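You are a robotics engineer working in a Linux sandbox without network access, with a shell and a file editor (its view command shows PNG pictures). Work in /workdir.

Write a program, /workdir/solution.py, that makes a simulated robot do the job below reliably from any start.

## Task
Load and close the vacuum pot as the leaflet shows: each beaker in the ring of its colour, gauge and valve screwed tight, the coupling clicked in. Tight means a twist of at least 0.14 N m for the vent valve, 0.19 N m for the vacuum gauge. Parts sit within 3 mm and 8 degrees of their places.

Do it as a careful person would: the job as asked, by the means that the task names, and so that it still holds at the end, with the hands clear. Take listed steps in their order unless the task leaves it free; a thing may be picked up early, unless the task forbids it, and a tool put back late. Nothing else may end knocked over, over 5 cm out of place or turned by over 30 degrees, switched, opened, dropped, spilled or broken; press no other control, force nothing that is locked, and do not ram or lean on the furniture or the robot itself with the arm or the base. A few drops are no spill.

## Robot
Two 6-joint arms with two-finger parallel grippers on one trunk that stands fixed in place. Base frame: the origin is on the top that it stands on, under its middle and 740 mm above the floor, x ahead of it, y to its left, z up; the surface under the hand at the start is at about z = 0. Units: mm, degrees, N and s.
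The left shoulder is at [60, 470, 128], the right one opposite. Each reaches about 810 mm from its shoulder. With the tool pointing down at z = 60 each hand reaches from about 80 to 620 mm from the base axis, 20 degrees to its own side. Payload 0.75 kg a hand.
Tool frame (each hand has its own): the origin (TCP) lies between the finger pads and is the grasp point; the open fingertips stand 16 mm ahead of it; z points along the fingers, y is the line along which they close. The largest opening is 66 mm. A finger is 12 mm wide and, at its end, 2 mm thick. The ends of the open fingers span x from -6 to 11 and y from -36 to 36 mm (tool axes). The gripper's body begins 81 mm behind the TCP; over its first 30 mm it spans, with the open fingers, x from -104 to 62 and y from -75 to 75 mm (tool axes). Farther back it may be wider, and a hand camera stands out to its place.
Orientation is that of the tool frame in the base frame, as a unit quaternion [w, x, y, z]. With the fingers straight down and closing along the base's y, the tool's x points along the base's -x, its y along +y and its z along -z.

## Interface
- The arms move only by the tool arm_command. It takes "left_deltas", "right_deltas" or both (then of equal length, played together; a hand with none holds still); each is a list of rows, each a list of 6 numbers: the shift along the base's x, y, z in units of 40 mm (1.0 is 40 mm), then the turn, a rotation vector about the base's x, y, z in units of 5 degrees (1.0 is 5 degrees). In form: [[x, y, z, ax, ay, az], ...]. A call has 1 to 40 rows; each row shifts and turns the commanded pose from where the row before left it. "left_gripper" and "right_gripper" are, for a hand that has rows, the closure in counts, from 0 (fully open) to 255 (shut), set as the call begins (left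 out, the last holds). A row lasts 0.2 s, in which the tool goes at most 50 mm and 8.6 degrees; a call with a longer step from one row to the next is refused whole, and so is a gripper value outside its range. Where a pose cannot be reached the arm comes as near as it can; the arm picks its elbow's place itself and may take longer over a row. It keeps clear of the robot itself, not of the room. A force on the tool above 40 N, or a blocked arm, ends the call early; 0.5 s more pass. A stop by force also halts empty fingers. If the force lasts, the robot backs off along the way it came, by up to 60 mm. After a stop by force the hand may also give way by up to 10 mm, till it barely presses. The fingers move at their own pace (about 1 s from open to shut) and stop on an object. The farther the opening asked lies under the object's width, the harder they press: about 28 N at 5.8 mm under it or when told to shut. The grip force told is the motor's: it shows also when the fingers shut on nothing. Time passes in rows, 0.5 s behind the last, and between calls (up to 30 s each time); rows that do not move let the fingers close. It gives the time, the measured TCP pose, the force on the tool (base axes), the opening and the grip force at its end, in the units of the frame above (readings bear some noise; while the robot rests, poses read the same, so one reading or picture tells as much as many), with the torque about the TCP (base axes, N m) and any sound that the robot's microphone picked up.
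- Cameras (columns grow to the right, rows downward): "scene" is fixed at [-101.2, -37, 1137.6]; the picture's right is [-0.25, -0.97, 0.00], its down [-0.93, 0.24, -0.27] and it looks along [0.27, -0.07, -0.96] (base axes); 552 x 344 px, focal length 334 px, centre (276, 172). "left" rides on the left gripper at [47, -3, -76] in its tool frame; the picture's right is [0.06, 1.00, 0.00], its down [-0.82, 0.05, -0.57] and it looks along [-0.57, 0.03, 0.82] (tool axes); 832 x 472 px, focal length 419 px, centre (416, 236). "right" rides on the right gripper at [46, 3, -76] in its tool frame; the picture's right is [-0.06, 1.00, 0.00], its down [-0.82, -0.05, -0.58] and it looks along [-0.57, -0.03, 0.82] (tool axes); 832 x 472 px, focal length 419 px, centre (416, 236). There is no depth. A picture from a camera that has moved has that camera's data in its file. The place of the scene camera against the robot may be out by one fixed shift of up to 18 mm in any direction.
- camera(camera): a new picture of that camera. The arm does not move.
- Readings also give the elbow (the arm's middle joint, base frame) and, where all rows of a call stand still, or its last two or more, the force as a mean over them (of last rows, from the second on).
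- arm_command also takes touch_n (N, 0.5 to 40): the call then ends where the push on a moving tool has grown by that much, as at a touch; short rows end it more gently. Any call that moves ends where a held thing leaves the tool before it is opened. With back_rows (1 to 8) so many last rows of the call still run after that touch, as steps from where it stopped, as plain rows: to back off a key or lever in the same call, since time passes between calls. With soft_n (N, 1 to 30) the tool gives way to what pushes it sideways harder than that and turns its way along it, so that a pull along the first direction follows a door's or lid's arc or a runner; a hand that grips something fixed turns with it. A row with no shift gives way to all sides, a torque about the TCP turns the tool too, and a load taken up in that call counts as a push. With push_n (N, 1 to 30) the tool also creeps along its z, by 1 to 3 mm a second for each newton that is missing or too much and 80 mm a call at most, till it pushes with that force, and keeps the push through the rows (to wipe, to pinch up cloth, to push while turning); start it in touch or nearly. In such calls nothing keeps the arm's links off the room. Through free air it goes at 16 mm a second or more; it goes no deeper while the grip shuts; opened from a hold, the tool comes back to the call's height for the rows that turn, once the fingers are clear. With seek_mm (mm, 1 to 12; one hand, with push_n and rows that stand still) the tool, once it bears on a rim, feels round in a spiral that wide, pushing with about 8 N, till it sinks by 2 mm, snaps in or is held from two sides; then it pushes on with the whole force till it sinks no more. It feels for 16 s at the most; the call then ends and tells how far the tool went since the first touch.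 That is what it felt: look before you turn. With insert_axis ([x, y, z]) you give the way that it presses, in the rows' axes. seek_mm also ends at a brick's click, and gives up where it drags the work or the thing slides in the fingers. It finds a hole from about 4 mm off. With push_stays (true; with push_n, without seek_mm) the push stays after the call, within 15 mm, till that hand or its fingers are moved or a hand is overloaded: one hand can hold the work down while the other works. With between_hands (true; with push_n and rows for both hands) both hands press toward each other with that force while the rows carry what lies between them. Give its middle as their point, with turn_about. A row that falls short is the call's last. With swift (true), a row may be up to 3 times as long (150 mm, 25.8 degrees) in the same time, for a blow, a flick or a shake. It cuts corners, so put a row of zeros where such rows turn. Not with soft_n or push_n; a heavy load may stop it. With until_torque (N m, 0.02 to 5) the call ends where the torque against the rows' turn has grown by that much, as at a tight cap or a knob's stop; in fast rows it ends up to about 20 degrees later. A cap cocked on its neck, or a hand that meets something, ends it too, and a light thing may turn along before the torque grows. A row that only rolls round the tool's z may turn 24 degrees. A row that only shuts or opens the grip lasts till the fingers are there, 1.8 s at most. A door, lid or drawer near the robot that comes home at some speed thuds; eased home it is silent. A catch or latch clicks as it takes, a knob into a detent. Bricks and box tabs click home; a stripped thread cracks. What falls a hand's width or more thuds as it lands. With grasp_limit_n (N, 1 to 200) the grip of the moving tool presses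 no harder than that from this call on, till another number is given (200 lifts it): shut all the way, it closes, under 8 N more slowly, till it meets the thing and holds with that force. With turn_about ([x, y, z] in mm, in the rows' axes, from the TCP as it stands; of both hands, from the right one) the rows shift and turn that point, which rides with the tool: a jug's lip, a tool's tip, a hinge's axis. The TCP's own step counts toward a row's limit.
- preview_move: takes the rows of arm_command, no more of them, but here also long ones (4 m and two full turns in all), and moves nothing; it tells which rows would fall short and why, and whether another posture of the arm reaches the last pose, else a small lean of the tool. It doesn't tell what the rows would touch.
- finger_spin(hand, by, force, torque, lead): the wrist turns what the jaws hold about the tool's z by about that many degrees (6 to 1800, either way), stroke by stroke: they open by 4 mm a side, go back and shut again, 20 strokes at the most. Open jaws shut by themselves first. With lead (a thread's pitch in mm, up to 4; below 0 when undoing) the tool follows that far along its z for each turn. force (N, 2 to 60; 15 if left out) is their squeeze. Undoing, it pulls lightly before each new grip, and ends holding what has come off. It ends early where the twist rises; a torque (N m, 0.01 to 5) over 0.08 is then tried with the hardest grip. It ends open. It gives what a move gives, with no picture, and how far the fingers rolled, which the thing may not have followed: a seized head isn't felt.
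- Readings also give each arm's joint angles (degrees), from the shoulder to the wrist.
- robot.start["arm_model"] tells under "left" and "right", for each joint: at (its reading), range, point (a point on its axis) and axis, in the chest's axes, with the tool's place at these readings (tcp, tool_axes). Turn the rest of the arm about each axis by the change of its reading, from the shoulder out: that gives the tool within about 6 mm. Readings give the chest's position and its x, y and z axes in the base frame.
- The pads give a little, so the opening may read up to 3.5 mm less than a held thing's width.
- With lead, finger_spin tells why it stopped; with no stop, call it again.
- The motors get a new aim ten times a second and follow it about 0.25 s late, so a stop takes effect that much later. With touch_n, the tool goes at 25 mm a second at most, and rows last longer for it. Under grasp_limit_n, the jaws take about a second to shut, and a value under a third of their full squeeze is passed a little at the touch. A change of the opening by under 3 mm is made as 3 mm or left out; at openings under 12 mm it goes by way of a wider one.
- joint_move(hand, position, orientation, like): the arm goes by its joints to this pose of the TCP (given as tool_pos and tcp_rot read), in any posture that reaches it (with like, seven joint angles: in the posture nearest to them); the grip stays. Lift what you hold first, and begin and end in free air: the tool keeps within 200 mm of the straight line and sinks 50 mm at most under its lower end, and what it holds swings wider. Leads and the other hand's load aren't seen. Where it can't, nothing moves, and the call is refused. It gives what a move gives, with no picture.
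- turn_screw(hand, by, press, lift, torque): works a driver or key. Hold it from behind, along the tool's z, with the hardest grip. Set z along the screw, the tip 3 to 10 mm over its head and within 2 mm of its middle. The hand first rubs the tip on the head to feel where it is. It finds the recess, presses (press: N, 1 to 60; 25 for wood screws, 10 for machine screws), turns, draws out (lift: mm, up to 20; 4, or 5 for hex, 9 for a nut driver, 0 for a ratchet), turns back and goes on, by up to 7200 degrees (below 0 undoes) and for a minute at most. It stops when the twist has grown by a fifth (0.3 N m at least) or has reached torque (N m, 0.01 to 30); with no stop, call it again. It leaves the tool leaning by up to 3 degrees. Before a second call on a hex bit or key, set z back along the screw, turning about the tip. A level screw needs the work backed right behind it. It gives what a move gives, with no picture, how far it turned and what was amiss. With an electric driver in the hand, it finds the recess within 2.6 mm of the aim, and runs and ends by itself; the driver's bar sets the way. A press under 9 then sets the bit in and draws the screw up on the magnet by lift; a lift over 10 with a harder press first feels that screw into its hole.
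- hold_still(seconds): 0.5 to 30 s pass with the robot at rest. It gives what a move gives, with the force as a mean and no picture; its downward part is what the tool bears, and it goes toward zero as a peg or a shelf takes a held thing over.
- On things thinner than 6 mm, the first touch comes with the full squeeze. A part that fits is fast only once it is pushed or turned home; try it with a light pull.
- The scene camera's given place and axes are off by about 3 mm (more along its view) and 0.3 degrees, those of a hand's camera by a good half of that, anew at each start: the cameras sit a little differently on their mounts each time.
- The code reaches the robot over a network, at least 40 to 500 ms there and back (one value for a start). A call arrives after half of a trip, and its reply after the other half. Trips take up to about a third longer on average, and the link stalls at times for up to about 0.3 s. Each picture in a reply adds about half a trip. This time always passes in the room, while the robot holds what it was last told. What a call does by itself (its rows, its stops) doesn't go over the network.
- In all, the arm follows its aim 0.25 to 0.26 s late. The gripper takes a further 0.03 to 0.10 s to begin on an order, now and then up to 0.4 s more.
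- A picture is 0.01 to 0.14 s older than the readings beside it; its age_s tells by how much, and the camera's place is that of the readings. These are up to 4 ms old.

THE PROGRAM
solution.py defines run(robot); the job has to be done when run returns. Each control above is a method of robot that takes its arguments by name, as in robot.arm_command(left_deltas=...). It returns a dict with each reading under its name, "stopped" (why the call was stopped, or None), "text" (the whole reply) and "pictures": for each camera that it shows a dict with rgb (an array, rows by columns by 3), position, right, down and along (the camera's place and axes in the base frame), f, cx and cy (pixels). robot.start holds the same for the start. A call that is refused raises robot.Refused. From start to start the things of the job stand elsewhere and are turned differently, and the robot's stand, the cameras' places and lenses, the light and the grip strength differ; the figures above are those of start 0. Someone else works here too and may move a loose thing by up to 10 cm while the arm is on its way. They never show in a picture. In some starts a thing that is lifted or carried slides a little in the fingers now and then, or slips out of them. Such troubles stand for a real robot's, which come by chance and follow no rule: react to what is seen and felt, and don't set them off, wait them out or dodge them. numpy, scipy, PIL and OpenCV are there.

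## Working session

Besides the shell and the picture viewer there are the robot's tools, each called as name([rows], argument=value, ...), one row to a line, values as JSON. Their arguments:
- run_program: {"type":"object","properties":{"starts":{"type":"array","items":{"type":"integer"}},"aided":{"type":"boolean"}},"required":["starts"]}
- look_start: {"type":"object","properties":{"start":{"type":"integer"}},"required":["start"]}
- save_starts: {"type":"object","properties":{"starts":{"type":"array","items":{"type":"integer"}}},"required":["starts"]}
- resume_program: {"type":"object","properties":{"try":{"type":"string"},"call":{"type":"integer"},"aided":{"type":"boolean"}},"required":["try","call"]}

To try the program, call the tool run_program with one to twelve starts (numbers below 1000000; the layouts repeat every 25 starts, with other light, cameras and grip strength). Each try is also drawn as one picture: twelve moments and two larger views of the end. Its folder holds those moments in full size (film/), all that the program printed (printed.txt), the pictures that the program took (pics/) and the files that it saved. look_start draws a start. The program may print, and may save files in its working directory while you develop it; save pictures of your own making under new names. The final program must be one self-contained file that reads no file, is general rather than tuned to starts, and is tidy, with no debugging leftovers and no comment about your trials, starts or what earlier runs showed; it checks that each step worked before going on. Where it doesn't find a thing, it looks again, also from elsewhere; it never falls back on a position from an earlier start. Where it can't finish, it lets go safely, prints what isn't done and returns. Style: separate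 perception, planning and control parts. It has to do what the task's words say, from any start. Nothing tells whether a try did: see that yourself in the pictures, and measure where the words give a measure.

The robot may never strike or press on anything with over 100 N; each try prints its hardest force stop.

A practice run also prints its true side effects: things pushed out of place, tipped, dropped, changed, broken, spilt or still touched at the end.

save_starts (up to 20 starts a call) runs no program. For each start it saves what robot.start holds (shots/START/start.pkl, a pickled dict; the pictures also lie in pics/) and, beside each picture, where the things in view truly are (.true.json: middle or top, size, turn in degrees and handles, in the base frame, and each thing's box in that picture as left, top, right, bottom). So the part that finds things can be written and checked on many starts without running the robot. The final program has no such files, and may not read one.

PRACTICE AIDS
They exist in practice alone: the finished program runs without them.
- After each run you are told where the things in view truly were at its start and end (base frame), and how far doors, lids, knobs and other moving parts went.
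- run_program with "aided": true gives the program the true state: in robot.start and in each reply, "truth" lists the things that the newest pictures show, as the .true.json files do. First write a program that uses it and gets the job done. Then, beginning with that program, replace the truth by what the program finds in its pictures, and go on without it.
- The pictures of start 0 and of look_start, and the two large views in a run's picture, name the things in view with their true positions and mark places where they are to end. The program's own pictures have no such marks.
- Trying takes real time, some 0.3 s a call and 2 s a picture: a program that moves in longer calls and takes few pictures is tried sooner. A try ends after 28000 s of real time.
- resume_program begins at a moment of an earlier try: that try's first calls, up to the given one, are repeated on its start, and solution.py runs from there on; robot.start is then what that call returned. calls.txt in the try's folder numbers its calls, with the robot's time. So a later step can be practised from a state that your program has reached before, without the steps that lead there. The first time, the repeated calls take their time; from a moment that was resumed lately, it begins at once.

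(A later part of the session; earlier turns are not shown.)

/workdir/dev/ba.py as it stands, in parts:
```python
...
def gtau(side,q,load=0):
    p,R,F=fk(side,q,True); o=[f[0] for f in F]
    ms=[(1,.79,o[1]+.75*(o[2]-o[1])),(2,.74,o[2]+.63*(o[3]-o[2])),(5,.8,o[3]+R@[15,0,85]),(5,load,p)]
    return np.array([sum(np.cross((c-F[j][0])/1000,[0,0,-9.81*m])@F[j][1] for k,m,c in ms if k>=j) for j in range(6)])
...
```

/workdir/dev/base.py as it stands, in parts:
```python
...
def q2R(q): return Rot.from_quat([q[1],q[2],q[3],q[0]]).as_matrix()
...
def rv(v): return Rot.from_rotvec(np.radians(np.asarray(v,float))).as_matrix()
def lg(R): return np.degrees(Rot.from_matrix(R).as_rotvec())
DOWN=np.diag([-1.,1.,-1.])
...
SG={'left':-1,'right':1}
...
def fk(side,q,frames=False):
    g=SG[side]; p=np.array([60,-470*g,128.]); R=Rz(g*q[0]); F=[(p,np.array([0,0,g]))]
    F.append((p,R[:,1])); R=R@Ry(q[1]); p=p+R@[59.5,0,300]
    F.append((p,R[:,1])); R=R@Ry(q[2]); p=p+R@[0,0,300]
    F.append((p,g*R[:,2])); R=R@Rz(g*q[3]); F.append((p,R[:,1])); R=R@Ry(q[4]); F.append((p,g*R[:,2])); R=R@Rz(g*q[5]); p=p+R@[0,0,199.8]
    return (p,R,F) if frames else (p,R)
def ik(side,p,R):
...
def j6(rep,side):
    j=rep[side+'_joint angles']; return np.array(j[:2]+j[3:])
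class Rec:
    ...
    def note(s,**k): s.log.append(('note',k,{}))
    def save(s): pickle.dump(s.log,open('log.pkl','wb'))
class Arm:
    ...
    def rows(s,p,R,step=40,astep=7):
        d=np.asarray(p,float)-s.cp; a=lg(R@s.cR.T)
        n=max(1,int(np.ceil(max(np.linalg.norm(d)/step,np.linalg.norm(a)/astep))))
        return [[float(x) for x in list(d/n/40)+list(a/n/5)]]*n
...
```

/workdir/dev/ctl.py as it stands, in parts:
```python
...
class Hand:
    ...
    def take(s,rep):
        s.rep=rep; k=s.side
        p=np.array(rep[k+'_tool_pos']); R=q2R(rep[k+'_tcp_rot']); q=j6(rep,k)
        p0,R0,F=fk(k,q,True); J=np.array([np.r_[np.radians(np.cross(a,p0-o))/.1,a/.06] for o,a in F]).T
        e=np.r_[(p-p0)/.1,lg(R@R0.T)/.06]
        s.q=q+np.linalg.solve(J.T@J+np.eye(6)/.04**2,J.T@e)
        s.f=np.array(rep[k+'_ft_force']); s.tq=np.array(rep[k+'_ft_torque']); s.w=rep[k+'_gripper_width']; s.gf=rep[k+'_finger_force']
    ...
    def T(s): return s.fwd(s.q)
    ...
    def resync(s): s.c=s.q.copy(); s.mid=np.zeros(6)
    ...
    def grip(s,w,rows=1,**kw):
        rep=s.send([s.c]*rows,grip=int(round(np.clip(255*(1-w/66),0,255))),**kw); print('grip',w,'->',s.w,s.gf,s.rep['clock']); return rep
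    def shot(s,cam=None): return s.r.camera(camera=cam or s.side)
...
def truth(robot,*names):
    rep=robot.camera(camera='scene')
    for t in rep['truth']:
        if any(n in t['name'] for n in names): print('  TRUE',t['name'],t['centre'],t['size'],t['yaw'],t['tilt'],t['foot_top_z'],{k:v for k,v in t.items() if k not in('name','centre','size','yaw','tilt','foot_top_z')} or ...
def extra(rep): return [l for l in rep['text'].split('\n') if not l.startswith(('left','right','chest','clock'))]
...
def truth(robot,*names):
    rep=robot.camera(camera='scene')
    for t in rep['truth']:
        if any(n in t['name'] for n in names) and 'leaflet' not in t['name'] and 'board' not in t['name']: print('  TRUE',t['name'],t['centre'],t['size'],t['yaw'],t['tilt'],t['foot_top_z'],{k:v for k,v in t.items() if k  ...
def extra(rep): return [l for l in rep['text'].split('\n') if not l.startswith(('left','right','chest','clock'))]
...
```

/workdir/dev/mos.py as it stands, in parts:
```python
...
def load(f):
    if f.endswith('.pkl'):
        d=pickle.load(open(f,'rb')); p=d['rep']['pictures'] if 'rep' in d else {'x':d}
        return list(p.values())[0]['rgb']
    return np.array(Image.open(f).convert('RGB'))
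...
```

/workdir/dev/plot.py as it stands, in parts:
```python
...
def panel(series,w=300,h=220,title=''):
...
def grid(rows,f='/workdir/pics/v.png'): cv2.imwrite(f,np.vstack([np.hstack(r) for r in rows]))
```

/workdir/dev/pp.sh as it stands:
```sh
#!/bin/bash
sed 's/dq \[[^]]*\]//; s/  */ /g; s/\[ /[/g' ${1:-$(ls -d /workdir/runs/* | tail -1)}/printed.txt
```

View /workdir/pics/v.png

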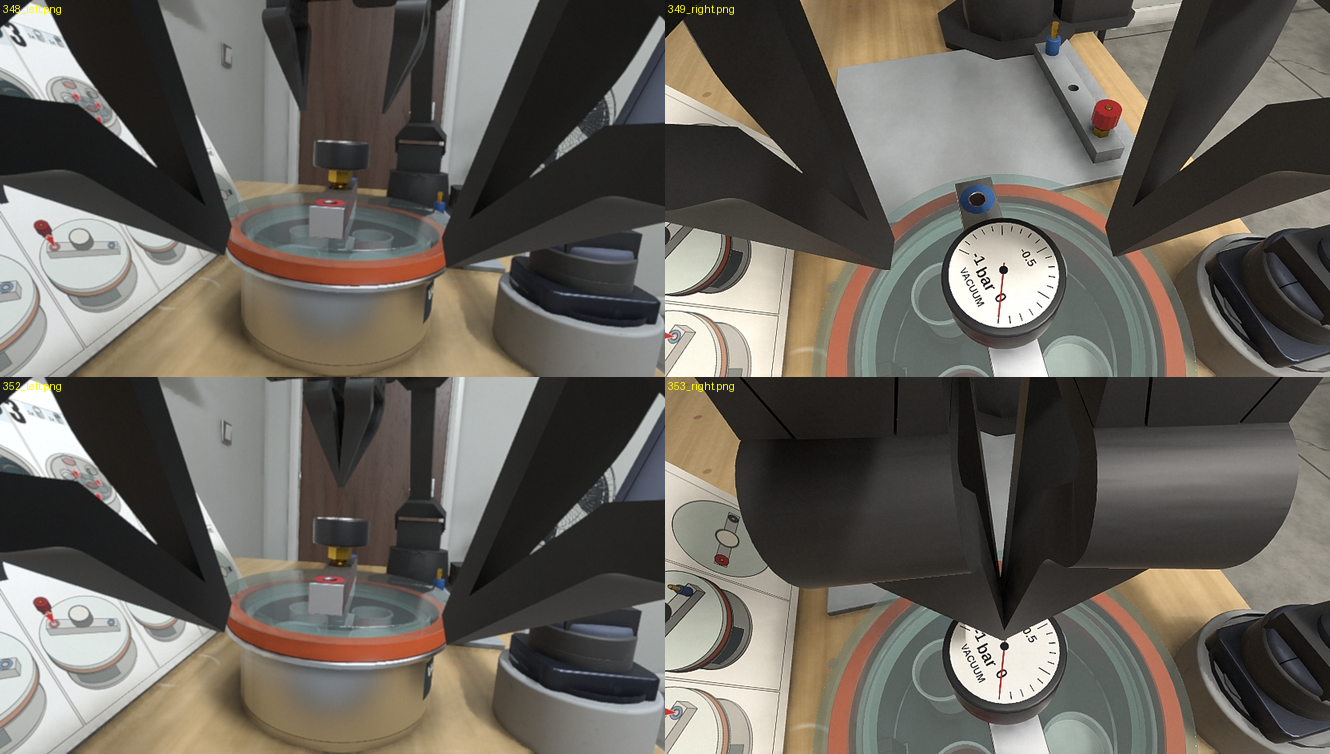

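```bash
cd /workdir
cat >> dev/ctl.py <<'E'
def roll(A,ang,step=8,dz=0,**kw):
    n=int(np.ceil(abs(ang)/step)); R=fk(A.side,A.c)[1]; a=R[:,2]*ang/n/5
    rep=A.r.arm_command(**{A.side+'_deltas':[[0,0,dz/n/40]+[float(x) for x in a]]*n},**kw); A.take(rep)
    p,R=fk(A.side,A.c); q5=A.c[5]; A.c=ik(A.side,p+[0,0,dz],R); A.c[5]=q5+ang*SG[A.side]
    if rep['stopped']: print('STOP',rep['stopped']); A.resync()
    print('roll q5 %.1f lag %.2f tz %.3f'%(A.q[5],A.c[5]-A.q[5],A.tq[2]),np.round(A.T[:3,3],1),A.f,A.w,rep['clock'],extra(rep) or '')
    return rep
E
cat > dev/e9.py <<'E'
def run(robot):
    robot=Rec(robot); L=Hand(robot,'left'); R=Hand(robot,'right')
    def both(n): robot.note(target=n); L.shot(); R.shot()
    try:
        roll(R,150,15); truth(robot,'gauge')
        for k in range(5):
            R.grip(58,2); roll(R,-300,23); R.grip(0,3)
            for i in range(10):
                roll(R,30,15)
                if abs(R.tq[2])>.3: break
            truth(robot,'gauge','lid')
            if abs(R.tq[2])>.3: break
        both('g')
    finally: robot.save()
E
cat dev/base.py dev/ctl.py dev/e9.py > solution.py
```

```text
(no output)
```

resume_program(try="013_start12", call=299, aided=true)

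```text
start 12: the program ran to its end; ended at 483 s after 68 calls; force stops 0; side effects: vp gauge is still touched; picture: runs/015_start12/film.png
truly, at the start (base frame, mm): vacuum pot middle [180.0, -20.0, 37.0], turned -90.0 degrees; beaker carrier middle [72.0, 187.0, 37.0], turned -90.0 degrees; red resin beaker middle [236.0, -311.0, 34.0], turned -90.0 degrees; red resin beaker middle [236.0, -239.0, 34.0], turned -90.0 degrees; grey resin beaker middle [164.0, -239.0, 34.0], turned -90.0 degrees; white resin beaker middle [164.0, -311.0, 34.0], turned -90.0 degrees; sealing ring middle [200.0, -275.0, 14.0], turned -90.0 degrees; acrylic lid middle [210.0, 305.0, 30.0], turned -90.0 degrees; vacuum gauge middle [35.0, -265.0, 36.0], turned -90.0 degrees; vent valve middle [35.0, -190.0, 36.0], turned -90.0 degrees; hose coupling middle [35.0, -340.0, 37.0], turned -90.0 degrees; beaker board middle [150.0, -275.0, 13.0], turned -90.0 degrees; vacuum lid board middle [150.0, 255.0, 4.0], turned -90.0 degrees
truly, at the end (base frame, mm): vacuum pot middle [180.0, -20.0, 37.0], turned -90.0 degrees; beaker carrier middle [180.0, -20.0, 37.0], turned -90.0 degrees; red resin beaker middle [151.0, -52.0, 38.0], turned -180.0 degrees; red resin beaker middle [210.0, 11.0, 38.0], turned -89.0 degrees; grey resin beaker middle [211.0, -51.0, 38.0], turned 92.0 degrees; white resin beaker middle [149.0, 11.0, 38.0], turned 0.0 degrees; sealing ring middle [180.0, -21.0, 75.0], turned -85.0 degrees; acrylic lid middle [180.0, -21.0, 90.0], turned -112.0 degrees; vacuum gauge middle [180.0, -21.0, 123.0], turned -128.0 degrees; vent valve middle [35.0, -191.0, 36.0], turned -90.0 degrees; hose coupling middle [35.0, -341.0, 37.0], turned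 -90.0 degrees; vacuum lid board middle [150.0, 255.0, 4.0], turned -90.0 degrees; vacuum pot leaflet middle [430.0, -40.0, 133.0], turned -89.0 degrees; beaker board middle [150.0, -276.0, 13.0], turned -90.0 degrees
9 -19.1 136. ] [2.2 5.6 0.5] 43.2 441.6 
roll q5 -30.9 lag 1.08 tz 0.080 [178.7 -19.4 135.6] [ 1.8  2.5 -0.2] 43.2 442.8 
roll q5 -0.7 lag 0.90 tz 0.060 [179.1 -19.4 135.7] [2.  0.2 0.3] 43.2 443.9 
roll q5 29.5 lag 0.69 tz 0.060 [180.  -19.3 136. ] [3.6 1.9 0.5] 43.2 445.1 
roll q5 59.5 lag 0.69 tz 0.030 [180.5 -19.5 136. ] [ 0.7 -5.1  0.1] 43.2 446.2 
roll q5 89.5 lag 0.68 tz 0.070 [180.4 -20.2 136.1] [ 0.2 -5.3 -0.2] 43.2 447.4 
roll q5 119.3 lag 0.86 tz 0.080 [179.9 -20.5 136.2] [-0.7 -8.5 -0.3] 43.2 448.5 
roll q5 149.4 lag 0.80 tz 0.050 [179.  -20.8 136.2] [-1.5 -9.6 -1.1] 43.2 449.7 
  TRUE acrylic lid [179.0, -20.0, 92.0] [186.0, 186.0, 44.0] -104.0 1 [67.0, 117.0] 
  TRUE vacuum gauge [178.0, -20.0, 127.0] [46.0, 46.0, 42.0] -72.0 1 [106.0, 148.0] 
grip 58 -> 58.1 0.1 451.8
roll q5 -149.7 lag -0.11 tz -0.060 [177.7 -20.1 136.8] [-3.1 -9.3 -4.5] 58.1 455.5 
grip 0 -> 44.5 33.2 457.2
roll q5 -121.0 lag 1.18 tz 0.060 [177.2 -20.  137.1] [1.5 6.8 2.6] 44.5 458.4 
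roll q5 -90.8 lag 0.97 tz 0.090 [176.8 -19.3 136.5] [ 2.9 11.   6.7] 44.5 459.6 
roll q5 -61.1 lag 1.29 tz 0.110 [178.  -19.3 136.5] [4.2 6.1 3.5] 44.5 460.8 
roll q5 -30.7 lag 0.85 tz 0.100 [178.6 -18.6 136.3] [ 4.6 13.7  5.6] 44.5 462.1 
roll q5 -0.7 lag 0.86 tz 0.040 [179.4 -18.9 136.1] [4.8 7.9 1.4] 44.5 463.2 
roll q5 29.1 lag 1.08 tz 0.040 [180.5 -19.2 136.1] [3.7 7.7 1.9] 44.5 464.4 
roll q5 59.5 lag 0.66 tz 0.030 [181.  -19.7 136.2] [3.2 5.2 2.4] 44.5 465.6 
roll q5 89.2 lag 0.96 tz 0.050 [180.9 -20.4 136.2] [-0.2 -1.3 -1. ] 44.5 466.7 
roll q5 119.3 lag 0.94 tz 0.060 [179.8 -21.  136.2] [ -2.  -10.6   0. ] 44.5 467.9 
roll q5 149.0 lag 1.16 tz 0.050 [179.  -21.6 136.2] [ -4.1 -13.7  -1.7] 44.5 469.1 
  TRUE acrylic lid [179.0, -21.0, 91.0] [186.0, 186.0, 44.0] -105.0 1 [68.0, 115.0] 
  TRUE vacuum gauge [178.0, -20.0, 125.0] [46.0, 46.0, 42.0] -11.0 1 [103.0, 146.0] 
grip 58 -> 57.5 0.1 471.6
roll q5 -149.4 lag -0.41 tz 0.020 [176.7 -20.5 137.2] [-1.9 -4.8 -1.3] 57.5 475.2 
grip 0 -> 44.7 32.8 476.7
roll q5 -120.9 lag 1.10 tz 0.040 [177.3 -20.2 137.6] [-3.2 -8.1 -0.2] 44.7 477.9 
roll q5 -91.0 lag 1.20 tz 0.050 [177.4 -19.8 137.3] [ 0.6 -3.2 -0.3] 44.7 479.0 
roll q5 -61.3 lag 1.47 tz 0.160 [177.8 -19.2 136.9] [ 4.  12.9  9.4] 44.7 480.1 
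roll q5 -32.9 lag 3.05 tz 0.590 [179.4 -19.4 137. ] [3.  5.3 1.6] 44.7 481.4 
  TRUE acrylic lid [180.0, -21.0, 90.0] [186.0, 186.0, 44.0] -112.0 0 [68.0, 112.0] 
  TRUE vacuum gauge [180.0, -21.0, 123.0] [46.0, 46.0, 42.0] -128.0 0 [102.0, 144.0]
```

```bash
cd /workdir && dev/pp.sh | cut -c1-200
```

```text
roll q5 149.2 lag 0.98 tz 0.060 [181.1 -19.7 145.6] [-0.1 -3.7 2.6] 44.7 393.3 
 TRUE vacuum gauge [181.0, -20.0, 129.0] [46.0, 46.0, 42.0] 105.0 0 [108.0, 150.0] 
grip 58 -> 57.6 0.0 395.0
roll q5 -149.1 lag -0.71 tz 0.060 [177.1 -20.8 138.3] [-1.3 -0.4 1.8] 57.6 398.5 
grip 0 -> 42.7 33.0 400.2
roll q5 -120.7 lag 0.87 tz 0.110 [177.9 -20.8 138.1] [-0.6 -3.5 0.2] 42.8 401.4 
roll q5 -90.7 lag 0.85 tz 0.080 [177.4 -20. 138.3] [-0.4 -2.2 0.2] 42.7 402.6 
roll q5 -60.6 lag 0.76 tz 0.060 [177.7 -19. 137.8] [1. 3.1 1.5] 42.7 403.7 
roll q5 -30.9 lag 1.08 tz 0.090 [178.9 -18.5 137.9] [5. 12.7 4.6] 42.7 404.9 
roll q5 -0.6 lag 0.80 tz 0.060 [180.1 -18.6 138. ] [2.6 -0.2 1. ] 42.7 406.0 
roll q5 29.4 lag 0.79 tz 0.060 [181.1 -18.7 138. ] [2.3 -3.4 0.2] 42.7 407.1 
roll q5 59.7 lag 0.48 tz 0.050 [181.6 -19.3 138.3] [1.4 -6.1 0.1] 42.7 408.3 
roll q5 89.5 lag 0.64 tz 0.070 [181.4 -20.4 138.4] [-0.5 -10. -1.1] 42.7 409.4 
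roll q5 119.4 lag 0.75 tz 0.080 [180.7 -21.1 138.4] [-0.7 -6.3 -0.4] 42.7 410.6 
roll q5 149.3 lag 0.85 tz 0.060 [179.2 -20.8 138.2] [-0.5 -3.1 -0.6] 42.7 411.7 
 TRUE acrylic lid [179.0, -19.0, 92.0] [186.0, 186.0, 44.0] -92.0 1 [68.0, 116.0] 
 TRUE vacuum gauge [178.0, -19.0, 130.0] [46.0, 46.0, 42.0] 167.0 1 [108.0, 151.0] 
grip 58 -> 57.6 0.0 413.4
roll q5 -149.2 lag -0.59 tz -0.020 [177.6 -20.3 137. ] [-2.9 -8. -3.1] 57.6 417.0 
grip 0 -> 43.2 33.1 418.7
roll q5 -121.0 lag 1.16 tz 0.070 [176.6 -19.9 137.4] [-1.1 -3.4 0.5] 43.2 419.9 
roll q5 -90.9 lag 1.09 tz 0.070 [176.4 -19.1 137.1] [0.5 7.1 1.5] 43.2 421.0 
roll q5 -60.7 lag 0.86 tz 0.070 [177.2 -18.4 136.7] [4. 14. 6.5] 43.2 422.1 
roll q5 -31.0 lag 1.21 tz 0.110 [178.4 -18.6 136.8] [4.3 10.9 6.6] 43.2 423.2 
roll q5 -0.7 lag 0.86 tz 0.080 [179.3 -18.7 136.6] [6.1 12. 5.1] 43.0 424.4 
roll q5 29.5 lag 0.69 tz 0.070 [180.1 -18.9 136.8] [5. 10.3 3.8] 43.0 425.5 
roll q5 59.7 lag 0.50 tz 0.060 [180.6 -19.4 137. ] [3.5 1.9 0.8] 43.0 426.8 
roll q5 89.9 lag 0.29 tz 0.070 [180.4 -20.4 137.2] [-0.5 -8.3 0.5] 43.0 428.0 
roll q5 119.3 lag 0.89 tz 0.050 [179.7 -20.2 136.7] [2.4 2. 0.1] 43.0 429.2 
roll q5 149.3 lag 0.89 tz 0.050 [178.8 -20.9 136.4] [0.1 -4.2 -0.9] 43.0 430.3 
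 TRUE acrylic lid [178.0, -20.0, 91.0] [186.0, 186.0, 44.0] -94.0 1 [68.0, 115.0] 
 TRUE vacuum gauge [178.0, -19.0, 128.0] [46.0, 46.0, 42.0] -133.0 1 [106.0, 149.0] 
grip 58 -> 58.0 0.1 432.6
roll q5 -149.6 lag -0.25 tz 0.000 [177.9 -20.4 136.3] [0.1 3. 1.8] 58.0 436.4 
grip 0 -> 43.2 32.7 438.2
roll q5 -120.9 lag 1.08 tz 0.040 [176.9 -20.1 136.1] [-0.5 -1.5 -0.7] 43.2 439.4 
roll q5 -91.1 lag 1.29 tz 0.050 [177.1 -19.3 136.3] [1.1 2.1 -0.1] 43.2 440.5 
roll q5 -60.9 lag 1.08 tz 0.040 [177.9 -19.1 136. ] [2.2 5.6 0.5] 43.2 441.6 
roll q5 -30.9 lag 1.08 tz 0.080 [178.7 -19.4 135.6] [1.8 2.5 -0.2] 43.2 442.8 
roll q5 -0.7 lag 0.90 tz 0.060 [179.1 -19.4 135.7] [2. 0.2 0.3] 43.2 443.9 
roll q5 29.5 lag 0.69 tz 0.060 [180. -19.3 136. ] [3.6 1.9 0.5] 43.2 445.1 
roll q5 59.5 lag 0.69 tz 0.030 [180.5 -19.5 136. ] [0.7 -5.1 0.1] 43.2 446.2 
roll q5 89.5 lag 0.68 tz 0.070 [180.4 -20.2 136.1] [0.2 -5.3 -0.2] 43.2 447.4 
roll q5 119.3 lag 0.86 tz 0.080 [179.9 -20.5 136.2] [-0.7 -8.5 -0.3] 43.2 448.5 
roll q5 149.4 lag 0.80 tz 0.050 [179. -20.8 136.2] [-1.5 -9.6 -1.1] 43.2 449.7 
 TRUE acrylic lid [179.0, -20.0, 92.0] [186.0, 186.0, 44.0] -104.0 1 [67.0, 117.0] 
 TRUE vacuum gauge [178.0, -20.0, 127.0] [46.0, 46.0, 42.0] -72.0 1 [106.0, 148.0] 
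grip 58 -> 58.1 0.1 451.8
roll q5 -149.7 lag -0.11 tz -0.060 [177.7 -20.1 136.8] [-3.1 -9.3 -4.5] 58.1 455.5 
grip 0 -> 44.5 33.2 457.2
roll q5 -121.0 lag 1.18 tz 0.060 [177.2 -20. 137.1] [1.5 6.8 2.6] 44.5 458.4 
roll q5 -90.8 lag 0.97 tz 0.090 [176.8 -19.3 136.5] [2.9 11. 6.7] 44.5 459.6 
roll q5 -61.1 lag 1.29 tz 0.110 [178. -19.3 136.5] [4.2 6.1 3.5] 44.5 460.8 
roll q5 -30.7 lag 0.85 tz 0.100 [178.6 -18.6 136.3] [4.6 13.7 5.6] 44.5 462.1 
roll q5 -0.7 lag 0.86 tz 0.040 [179.4 -18.9 136.1] [4.8 7.9 1.4] 44.5 463.2 
roll q5 29.1 lag 1.08 tz 0.040 [180.5 -19.2 136.1] [3.7 7.7 1.9] 44.5 464.4 
roll q5 59.5 lag 0.66 tz 0.030 [181. -19.7 136.2] [3.2 5.2 2.4] 44.5 465.6 
roll q5 89.2 lag 0.96 tz 0.050 [180.9 -20.4 136.2] [-0.2 -1.3 -1. ] 44.5 466.7 
roll q5 119.3 lag 0.94 tz 0.060 [179.8 -21. 136.2] [-2. -10.6 0. ] 44.5 467.9 
roll q5 149.0 lag 1.16 tz 0.050 [179. -21.6 136.2] [-4.1 -13.7 -1.7] 44.5 469.1 
 TRUE acrylic lid [179.0, -21.0, 91.0] [186.0, 186.0, 44.0] -105.0 1 [68.0, 115.0] 
 TRUE vacuum gauge [178.0, -20.0, 125.0] [46.0, 46.0, 42.0] -11.0 1 [103.0, 146.0] 
grip 58 -> 57.5 0.1 471.6
roll q5 -149.4 lag -0.41 tz 0.020 [176.7 -20.5 137.2] [-1.9 -4.8 -1.3] 57.5 475.2 
grip 0 -> 44.7 32.8 476.7
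roll q5 -120.9 lag 1.10 tz 0.040 [177.3 -20.2 137.6] [-3.2 -8.1 -0.2] 44.7 477.9 
roll q5 -91.0 lag 1.20 tz 0.050 [177.4 -19.8 137.3] [0.6 -3.2 -0.3] 44.7 479.0 
roll q5 -61.3 lag 1.47 tz 0.160 [177.8 -19.2 136.9] [4. 12.9 9.4] 44.7 480.1 
roll q5 -32.9 lag 3.05 tz 0.590 [179.4 -19.4 137. ] [3. 5.3 1.6] 44.7 481.4 
 TRUE acrylic lid [180.0, -21.0, 90.0] [186.0, 186.0, 44.0] -112.0 0 [68.0, 112.0] 
 TRUE vacuum gauge [180.0, -21.0, 123.0] [46.0, 46.0, 42.0] -128.0 0 [102.0, 144.0] 
```

```bash
cd /workdir
cat > dev/an11.py <<'E'
from vis import *
from ba import gtau
import plot
def data(f,tmax):
    log=pickle.load(open(f,'rb')); D=[]
    for (n0,k0,rep),(n,k,_) in zip(log,log[1:]):
        if n=='note' and 'sg' in k and rep['clock']<tmax:
            s=k['side']; p,R,F=fk(s,k['q'],True); f=np.array(rep[s+'_ft_force']); t=np.array(rep[s+'_ft_torque'])
            tau=np.array([a@(np.cross((p-o)/1000,f)+t) for o,a in F])
            D.append((s,k['c']-k['q'],tau,gtau(s,k['q']),k['sg'],k['q'],rep['clock'],k['qt']-k['q']))
    return D
D=data('runs/009_start12/log.pkl',184)
for s in('left','right'):
    d=[x for x in D if x[0]==s]; lag=np.array([x[1] for x in d]); tau=np.array([x[2] for x in d]); g=np.array([x[3] for x in d]); sg=np.array([x[4] for x in d])
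    for j in range(6):
        A=np.c_[tau[:,j],g[:,j],np.ones(len(d))]; x=np.linalg.lstsq(A,lag[:,j],rcond=None)[0]; print(s,j,np.round(x,3),'res',np.std(A@x-lag[:,j]).round(3),'tau+',tau[sg[:,j]>0,j].mean().round(2),tau[sg[:,j]>0,j].std().round(2),'tau-',tau[sg[:,j]<0,j].mean().round(2),tau[sg[:,j]<0,j].std().round(2),'g',g[:,j].min().round(2),g[:,j].max().round(2))
E
python3 dev/an11.py; cat dev/plot.py
```

```text
left 0 [-0.358  0.     0.132] res 0.143 tau+ -0.4 0.28 tau- 0.21 0.24 g 0.0 0.0
left 1 [-0.303 -0.103  0.673] res 0.878 tau+ -0.73 1.27 tau- 0.99 1.31 g 1.97 8.05
left 2 [-0.126 -0.632  1.671] res 0.31 tau+ -1.79 1.57 tau- 2.73 1.92 g 2.9 3.69
left 3 [-0.096 -4.674  0.013] res 0.207 tau+ -0.02 0.16 tau- -0.04 0.17 g -0.02 0.07
left 4 [ 0.029 -1.451 -0.018] res 0.43 tau+ 0.72 1.76 tau- -0.13 1.37 g -0.1 0.26
left 5 [  0.075 -63.62    0.629] res 0.265 tau+ -0.01 0.02 tau- -0.01 0.05 g 0.0 0.01
right 0 [-0.571  0.    -0.122] res 0.321 tau+ -0.28 0.25 tau- 0.21 0.19 g 0.0 0.0
right 1 [-0.29  -0.16   0.616] res 0.703 tau+ -0.91 1.51 tau- 1.2 1.35 g 1.39 7.96
right 2 [-0.136 -0.756  2.095] res 0.404 tau+ -2.18 1.1 tau- 2.36 1.45 g 2.88 3.62
right 3 [-0.166 -7.    -0.169] res 0.264 tau+ -0.03 0.15 tau- 0.01 0.17 g -0.13 0.09
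right 4 [ 0.034 -4.909 -0.533] res 0.447 tau+ 0.18 1.44 tau- -0.23 1.14 g -0.14 0.14
right 5 [  -3.733 -181.117   -0.422] res 0.25 tau+ -0.02 0.03 tau- 0.01 0.04 g -0.01 0.0
import numpy as np, cv2
COL=[(200,0,0),(0,0,220),(0,150,0),(0,140,200),(160,0,160),(80,80,80)]
def panel(series,w=300,h=220,title=''):
    im=np.full((h,w,3),255,np.uint8)
    xs=np.concatenate([np.asarray(s[0],float) for s in series]); ys=np.concatenate([np.asarray(s[1],float) for s in series])
    x0,x1,y0,y1=np.nanmin(xs),np.nanmax(xs),np.nanmin(ys),np.nanmax(ys); x1+=1e-9;y1+=1e-9
    P=lambda x,y:(int(40+(x-x0)/(x1-x0)*(w-48)),int(h-16-(y-y0)/(y1-y0)*(h-30)))
    for t in np.linspace(0,1,5):
        y=y0+t*(y1-y0); cv2.line(im,P(x0,y),P(x1,y),(225,225,225)); cv2.putText(im,'%.3g'%y,(0,P(x0,y)[1]+3),0,0.33,(0,0,0))
        x=x0+t*(x1-x0); cv2.line(im,P(x,y0),P(x,y1),(225,225,225)); cv2.putText(im,'%.3g'%x,(P(x,y0)[0]-18,h-3),0,0.33,(0,0,0))
    for i,s in enumerate(series):
        pts=[P(x,y) for x,y in zip(s[0],s[1]) if np.isfinite(x) and np.isfinite(y)]
        for p in pts: cv2.circle(im,p,2,COL[i%6],-1)
        if len(s)>2 and s[2]:
            for a,b in zip(pts,pts[1:]): cv2.line(im,a,b,COL[i%6],1)
    cv2.putText(im,title,(45,10),0,0.4,(0,0,0))
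    return im
def grid(rows,f='/workdir/pics/v.png'): cv2.imwrite(f,np.vstack([np.hstack(r) for r in rows]))
```

```bash
cd /workdir && cat > dev/an12.py <<'E'
from vis import *
from ba import gtau
import plot
def data(f,tmax):
    log=pickle.load(open(f,'rb')); D=[]
    for (n0,k0,rep),(n,k,_) in zip(log,log[1:]):
        if n=='note' and 'sg' in k and rep['clock']<tmax:
            s=k['side']; p,R,F=fk(s,k['q'],True); f=np.array(rep[s+'_ft_force']); t=np.array(rep[s+'_ft_torque'])
            J=np.array([np.r_[np.cross(a,(p-o)/1000),a] for o,a in F]).T
            D.append(dict(s=s,lag=k['c']-k['q'],J=J,w=np.r_[f,t],g=gtau(s,k['q']),sg=k['sg'],q=k['q'],t=rep['clock'],e=k['qt']-k['q']))
    return D
D=data('runs/009_start12/log.pkl',184)
rows=[]
for s in ('right','left'):
  d=[x for x in D if x['s']==s]; lag=np.array([x['lag'] for x in d]); t=np.array([x['t'] for x in d]); sg=np.array([x['sg'] for x in d]); tau=np.array([x['J'].T@x['w'] for x in d])
  rows.append([plot.panel([(t[sg[:,j]==k],lag[sg[:,j]==k,j]) for k in(1,-1)],title=s+' lag%d'%j) for j in range(6)])
  rows.append([plot.panel([(lag[sg[:,j]==k,j],tau[sg[:,j]==k,j]) for k in(1,-1)],title=s+' tau vs lag%d'%j) for j in range(6)])
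plot.grid(rows)
for x in D[20:50]: print(x['s'],x['t'],np.round(x['lag'],2),x['w'],np.round(x['J'].T@x['w'],2))
E
python3 dev/an12.py
```

```text
left 39.1 [-0.13  0.61 -0.47 -0.2   0.26  0.13] [ 0.1  -1.6   4.8   0.34 -0.02  0.07] [ 0.06 -2.19 -1.53 -0.06 -0.02  0.06]
left 40.3 [ 0.08  0.62 -0.84 -0.42  0.49  0.4 ] [-2.9   8.9  -1.   -0.33  0.07 -0.02] [ 0.41  0.64  2.47  0.33  1.56 -0.  ]
left 41.2 [ 0.33  0.56 -0.55 -0.05  0.3   0.54] [ 1.3  -1.4   3.5   0.37 -0.02  0.03] [-0.51 -1.52 -1.13 -0.3   0.01  0.01]
left 42.1 [ 0.2   0.48 -0.5   0.01  0.25  0.19] [-0.5   2.7   3.    0.16 -0.1  -0.02] [-0.04 -1.23  0.01 -0.16  0.67 -0.03]
left 43.1 [-0.02  0.36 -0.08 -0.05 -0.25  0.04] [-0.4  -1.1   3.1   0.35 -0.01  0.06] [ 0.27 -1.31 -0.85  0.03  0.13  0.05]
left 44.1 [ 0.09  0.46 -0.5  -0.39  0.32  0.06] [ 0.7  -2.2   3.6   0.32  0.01  0.02] [-0.11 -1.7  -1.41 -0.12 -0.17  0.01]
left 47.9 [ 0.38 -1.83 -1.1  -0.48  0.84  0.41] [ 1.1  -1.5  -6.2  -0.31  0.    0.01] [-0.38  2.9   1.22 -0.04 -0.62  0.02]
left 51.2 [-0.26 -0.48  0.35  0.15 -0.52 -0.07] [ 1.7  -9.8   1.8   0.36  0.02 -0.15] [ 0.5  -0.1  -3.14  0.13 -1.45 -0.15]
right 57.1 [-0.03  0.81 -0.98 -0.26  0.46  0.38] [-6.1  -7.3  -3.    0.28 -0.27  0.07] [ 0.17  0.77  3.6  -0.04  1.5  -0.07]
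right 58.0 [-0.37 -0.73 -1.04  0.23  0.42 -0.28] [-0.9  -0.9  -8.1   0.23 -0.29  0.05] [ 0.1   1.99  2.19 -0.1  -0.15 -0.05]
right 59.0 [-0.22 -1.02 -0.79 -0.03  0.03 -0.01] [-1.    0.1  -6.7   0.04 -0.11  0.03] [ 0.27  1.84  1.85  0.06 -0.02 -0.03]
right 59.9 [ 0.17 -0.66 -0.25 -0.15  0.1   0.16] [ 6.9   8.6   0.4  -0.1   0.15 -0.02] [-0.05 -0.24 -3.59  0.08 -2.03  0.02]
right 60.9 [ 0.14  0.86 -0.38  0.04  0.38  0.13] [ 1.8   0.4   4.4   0.1  -0.19  0.04] [-0.3  -1.49 -1.84 -0.28 -0.47 -0.04]
right 61.8 [-0.14  0.52 -0.95 -0.28  0.3  -0.09] [-5.2  -5.   -2.7   0.22 -0.05 -0.07] [0.22 0.79 2.9  0.26 1.21 0.06]
right 62.8 [-0.13 -0.73 -0.99 -0.23  0.05 -0.06] [ 1.    3.   -3.3  -0.32  0.2   0.  ] [ 0.3   1.23  0.26  0.15 -0.23  0.01]
right 63.7 [-0.12  1.1  -0.27  0.09 -0.18  0.1 ] [ 0.4   0.3   5.8  -0.29  0.18  0.06] [ 0.02 -1.35 -1.34 -0.07  0.26 -0.05]
right 64.8 [-0.14  0.82 -0.38  0.13 -0.01 -0.45] [ 1.7   0.6   6.1  -0.24  0.27 -0.03] [-0.31 -1.48 -1.7  -0.07  0.08  0.03]
right 65.8 [-0.56  0.94 -0.19  0.25 -0.29 -0.61] [ 0.    1.8   5.   -0.32  0.18  0.  ] [ 0.32 -1.17 -1.36  0.15  0.11  0.01]
right 66.8 [-0.6   0.86 -0.39  0.32 -0.   -0.57] [ 0.6   1.7   5.1  -0.34  0.19  0.01] [ 0.17 -1.2  -1.47  0.06  0.07 -0.  ]
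right 71.5 [ 0.14 -0.87 -0.82 -0.3   0.4   0.06] [-0.1   0.4  -8.5   0.32 -0.19 -0.04] [ 0.05  2.08  1.96  0.08 -0.46  0.03]
right 75.5 [ 0.15  0.51 -1.91 -0.16  1.29 -0.03] [ -5.1  -18.8   -6.1    0.4   -0.07   0.  ] [-0.47  2.31  5.53 -0.19  3.45 -0.01]
right 77.1 [-0.02  0.11 -0.4   0.22  0.09 -0.43] [ 1.7   3.2   4.6  -0.37  0.16  0.01] [-0.31 -2.05 -1.86 -0.07 -0.29 -0.  ]
right 78.0 [-0.3  -1.76 -0.61  0.31  0.42 -0.45] [ 5.   17.8   0.1  -0.37  0.07  0.  ] [ 0.35 -0.61 -4.67  0.14 -3.31  0.01]
right 78.9 [-0.31 -2.   -1.37  0.36  0.85 -0.41] [-0.1   4.   -6.9   0.3  -0.2  -0.04] [ 0.62  2.9   0.61  0.16 -1.14  0.04]
right 79.9 [-0.3  -1.8  -1.51  0.47  0.81 -0.41] [ 1.6   6.9  -4.7  -0.11 -0.05  0.  ] [ 0.3   2.11 -0.45  0.04 -1.34  0.  ]
right 80.8 [-0.29 -0.16 -1.52  0.45  0.53 -0.33] [ -4.6  -11.4   -3.3   -0.3    0.02   0.  ] [0.44 2.47 4.52 0.05 2.73 0.01]
right 81.8 [-0.29  0.27 -1.45  0.21  0.65 -0.16] [ -3.8  -11.5   -0.9   -0.18   0.15   0.  ] [0.04 1.19 3.71 0.06 2.64 0.  ]
right 82.8 [-0.29  0.39 -0.95  0.22  1.04 -0.24] [-0.3  -0.3   1.2   0.19 -0.07  0.06] [ 0.16 -0.78 -0.45  0.02 -0.12 -0.06]
right 83.8 [-0.26 -1.12 -0.88  0.27  0.91 -0.57] [ 4.1  12.6   1.5  -0.04 -0.06 -0.03] [-0.05 -1.34 -3.97 -0.02 -2.62  0.03]
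right 84.7 [-0.05 -1.43 -0.89  0.07  0.53 -0.71] [ 0.7   2.3  -3.9   0.05  0.05 -0.02] [ 0.    1.8   0.44  0.06 -0.53  0.02]
```

View /workdir/pics/v.png

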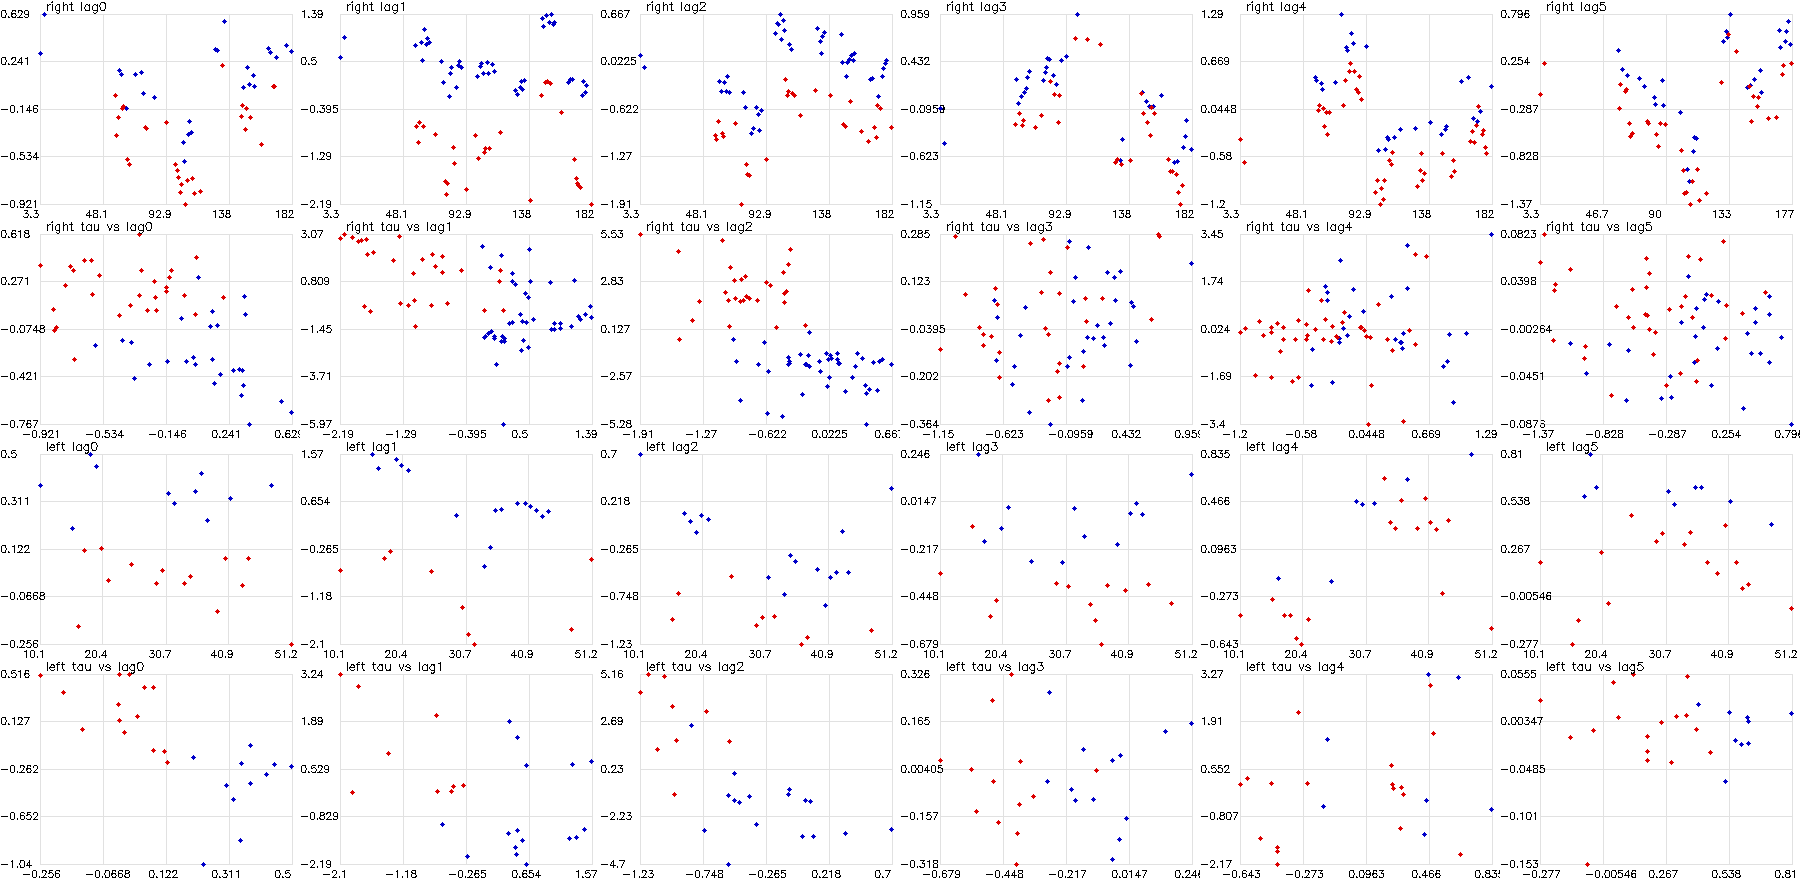

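```bash
cd /workdir && cat > dev/an13.py <<'E'
from vis import *
from ba import gtau, least_squares
import plot
def data(f,tmax):
    log=pickle.load(open(f,'rb')); D=[]
    for (n0,k0,rep),(n,k,_) in zip(log,log[1:]):
        if n=='note' and 'sg' in k and rep['clock']<tmax:
            s=k['side']; p,R,F=fk(s,k['q'],True); f=np.array(rep[s+'_ft_force']); t=np.array(rep[s+'_ft_torque'])
            D.append(dict(s=s,c=k['c'],lag=k['c']-k['q'],F=F,p=p,R=R,f=f,tq=t,g=gtau(s,k['q']),sg=k['sg'],q=k['q'],t=rep['clock'],e=k['qt']-k['q']))
    return D
D=data('runs/009_start12/log.pkl',184)
rows=[]
for s in ('right','left'):
  d=[x for x in D if x['s']==s]; t=np.array([x['t'] for x in d]); sg=np.array([x['sg'] for x in d]); g=np.array([x['g'] for x in d])
  def lags(x):
    o=[]
    for e in d:
        p,R=fk(s,e['c']); o.append(ik(s,p+x[:3],R@rv(x[3:6]))-e['q'])
    return np.array(o)
  def res(x): return (lags(x)-sg*x[6:12]-g*np.r_[0,x[12:14],0,0,0]).ravel()
  r=least_squares(res,np.zeros(14),loss='soft_l1',f_scale=.2); print(s,np.round(r.x,2),np.std(r.fun.reshape(-1,6),0)); lag=lags(r.x)
  rows.append([plot.panel([(t[sg[:,j]==k],lag[sg[:,j]==k,j]) for k in(1,-1)],title=s+' lag%d'%j) for j in range(6)])
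  tau=np.array([[a@(np.cross((x['F'][3][0]-o)/1000,x['f'])+x['tq']) for o,a in x['F']] for x in d])
  rows.append([plot.panel([(lag[sg[:,j]==k,j],tau[sg[:,j]==k,j]) for k in(1,-1)],title=s+' tau vs lag%d'%j) for j in range(6)])
plot.grid(rows)
E
python3 dev/an13.py
```

```text
right [-0.26 -0.01  2.7  -0.14 -0.66  0.08  0.16  0.8   0.41  0.15  0.28  0.18 -0.16 -0.12] [0.11409031 0.2638738  0.20115894 0.13333659 0.21389555 0.18561377]
left [ 0.3   0.25  6.02 -0.13 -0.92  0.16  0.17  0.97  0.4   0.18  0.16  0.22 -0.19 -0.1 ] [0.10709618 0.33216393 0.17530141 0.15175859 0.1913878  0.18374143]
```

View /workdir/pics/v.png

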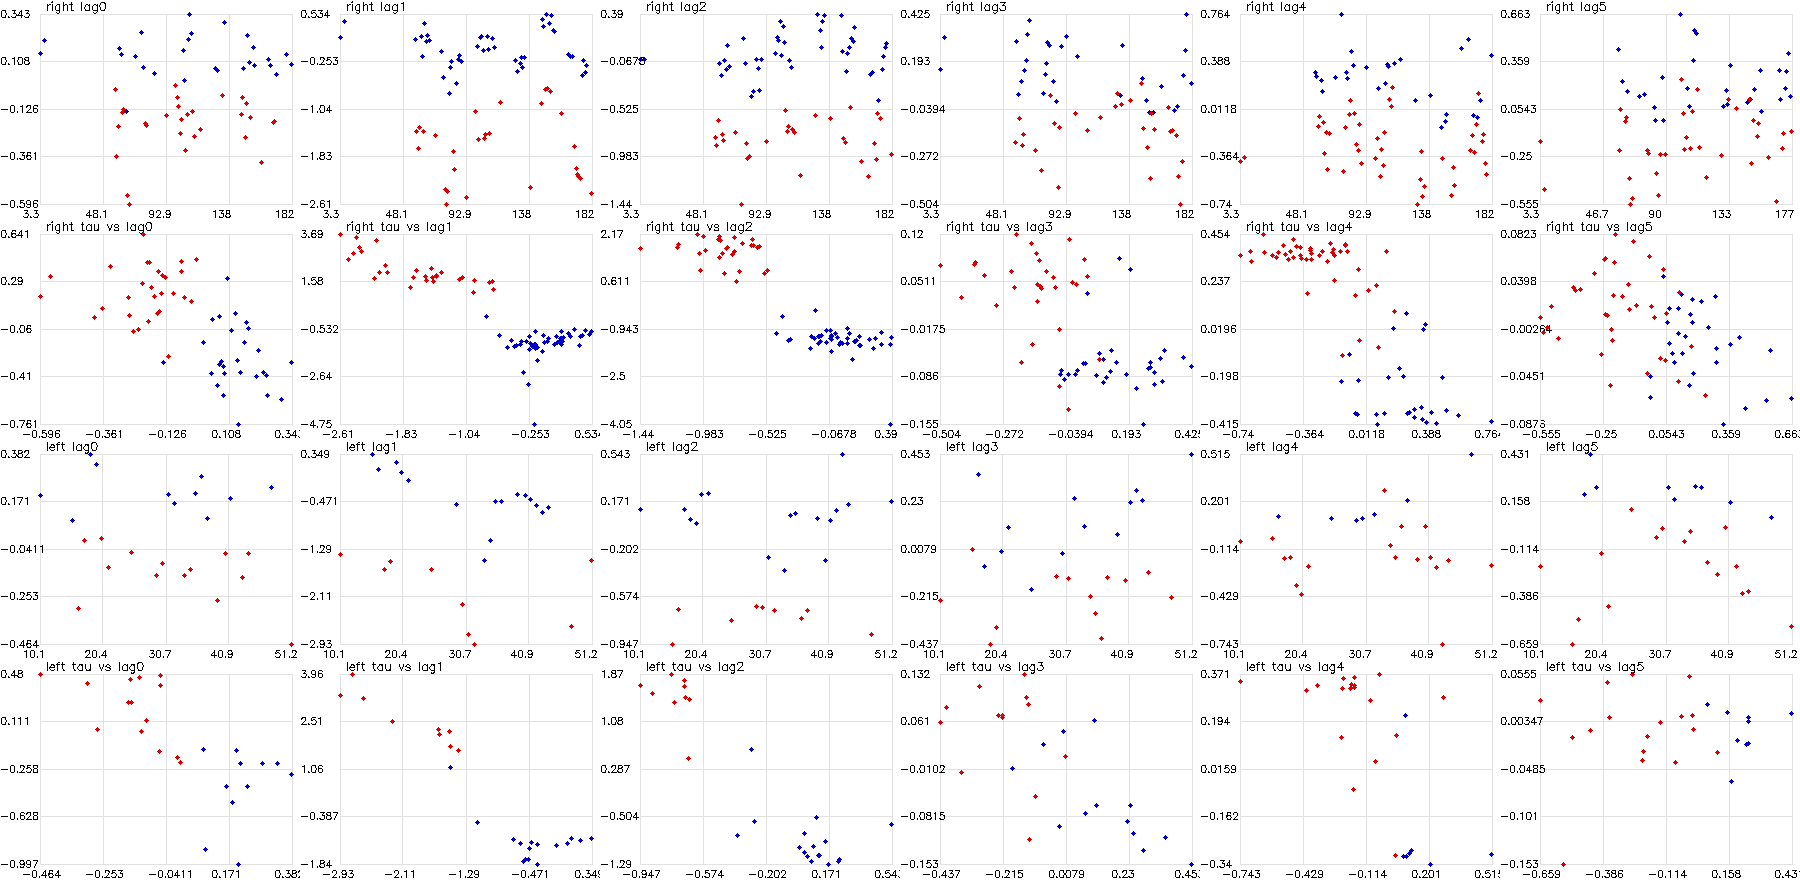

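```bash
cd /workdir && cat > dev/an14.py <<'E'
from vis import *
from ba import gtau, least_squares
import plot
def data(f,tmax):
    log=pickle.load(open(f,'rb')); D=[]
    for s in('left','right'): print(s,log[0][2][s+'_tool_pos'],lg(DOWN.T@q2R(log[0][2][s+'_tcp_rot'])).round(2), j6(log[0][2],s))
    for (n0,k0,rep),(n,k,_) in zip(log,log[1:]):
        if n=='note' and 'sg' in k and rep['clock']<tmax:
            s=k['side']; p,R,F=fk(s,k['q'],True); f=np.array(rep[s+'_ft_force']); t=np.array(rep[s+'_ft_torque'])
            D.append(dict(s=s,c=k['c'],lag=k['c']-k['q'],F=F,p=p,R=R,f=f,tq=t,g=gtau(s,k['q']),sg=k['sg'],q=k['q'],t=rep['clock'],e=k['qt']-k['q']))
    return D
D=data('runs/009_start12/log.pkl',184)+data('runs/006_start12/log.pkl',1e4)
rows=[]
for s in ('right','left'):
  d=[x for x in D if x['s']==s]; t=np.array([x['t'] for x in d]); sg=np.array([x['sg'] for x in d]); g=np.array([x['g'] for x in d])
  tau=np.array([[a@(np.cross((x['F'][3][0]-o)/1000,x['f'])+x['tq']) for o,a in x['F']] for x in d])
  def lags(x):
    o=[]
    for e in d:
        p,R=fk(s,e['c']); o.append(ik(s,p+x[:3],R@rv(x[3:6]))-e['q'])
    return np.array(o)
  def res(x): return ((lags(x)-sg*(x[6:12]+np.r_[0,x[15:17],0,0,0]*g)-g*np.r_[0,x[12:14],x[14],x[14],0])*(sg!=0)).ravel()
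  r=least_squares(res,np.zeros(17),loss='soft_l1',f_scale=.2); print(s,len(d),np.round(r.x,2),np.std(r.fun.reshape(-1,6),0)); lag=lags(r.x)
  rows.append([plot.panel([((g if j in(1,2,4) else t[:,None]+0*g)[sg[:,j]==k,j],lag[sg[:,j]==k,j]) for k in(1,-1)],title=s+' lag%d'%j) for j in range(6)])
  rows.append([plot.panel([((g if j in(1,2,4) else t[:,None]+0*g)[sg[:,j]==k,j],tau[sg[:,j]==k,j]) for k in(1,-1)],title=s+' tau %d'%j) for j in range(6)])
plot.grid(rows)
E
python3 dev/an14.py
```

```text
left [395.9, 470.7, 204.8] [0.11 0.46 0.  ] [-0.1 -3.9 99.   0.1 85.4 -0.2]
right [273.2, -399.5, 318.5] [0.23 0.46 0.  ] [ 18.3 -22.6  95.    0.  108.   18.3]
left [395.9, 470.7, 204.8] [0.11 0.46 0.  ] [-0.1 -3.9 99.   0.1 85.4 -0.2]
right [273.2, -399.5, 318.5] [0.23 0.46 0.  ] [ 18.3 -22.6  95.    0.  108.   18.3]
right 170 [-0.73 -0.09  2.79 -0.17 -0.62  0.01  0.17  0.5   0.36  0.19  0.25  0.17 -0.18 -0.1   0.11  0.06  0.02] [0.10388688 0.2088047  0.20503319 0.13123682 0.20490521 0.17403369]
left 113 [ 0.19  0.08  5.44 -0.04 -0.97  0.13  0.16  0.68  0.67  0.18  0.22  0.19 -0.2  -0.09  0.35  0.04 -0.08] [0.11408456 0.26924824 0.21480294 0.1454417  0.18902891 0.1759552 ]
```

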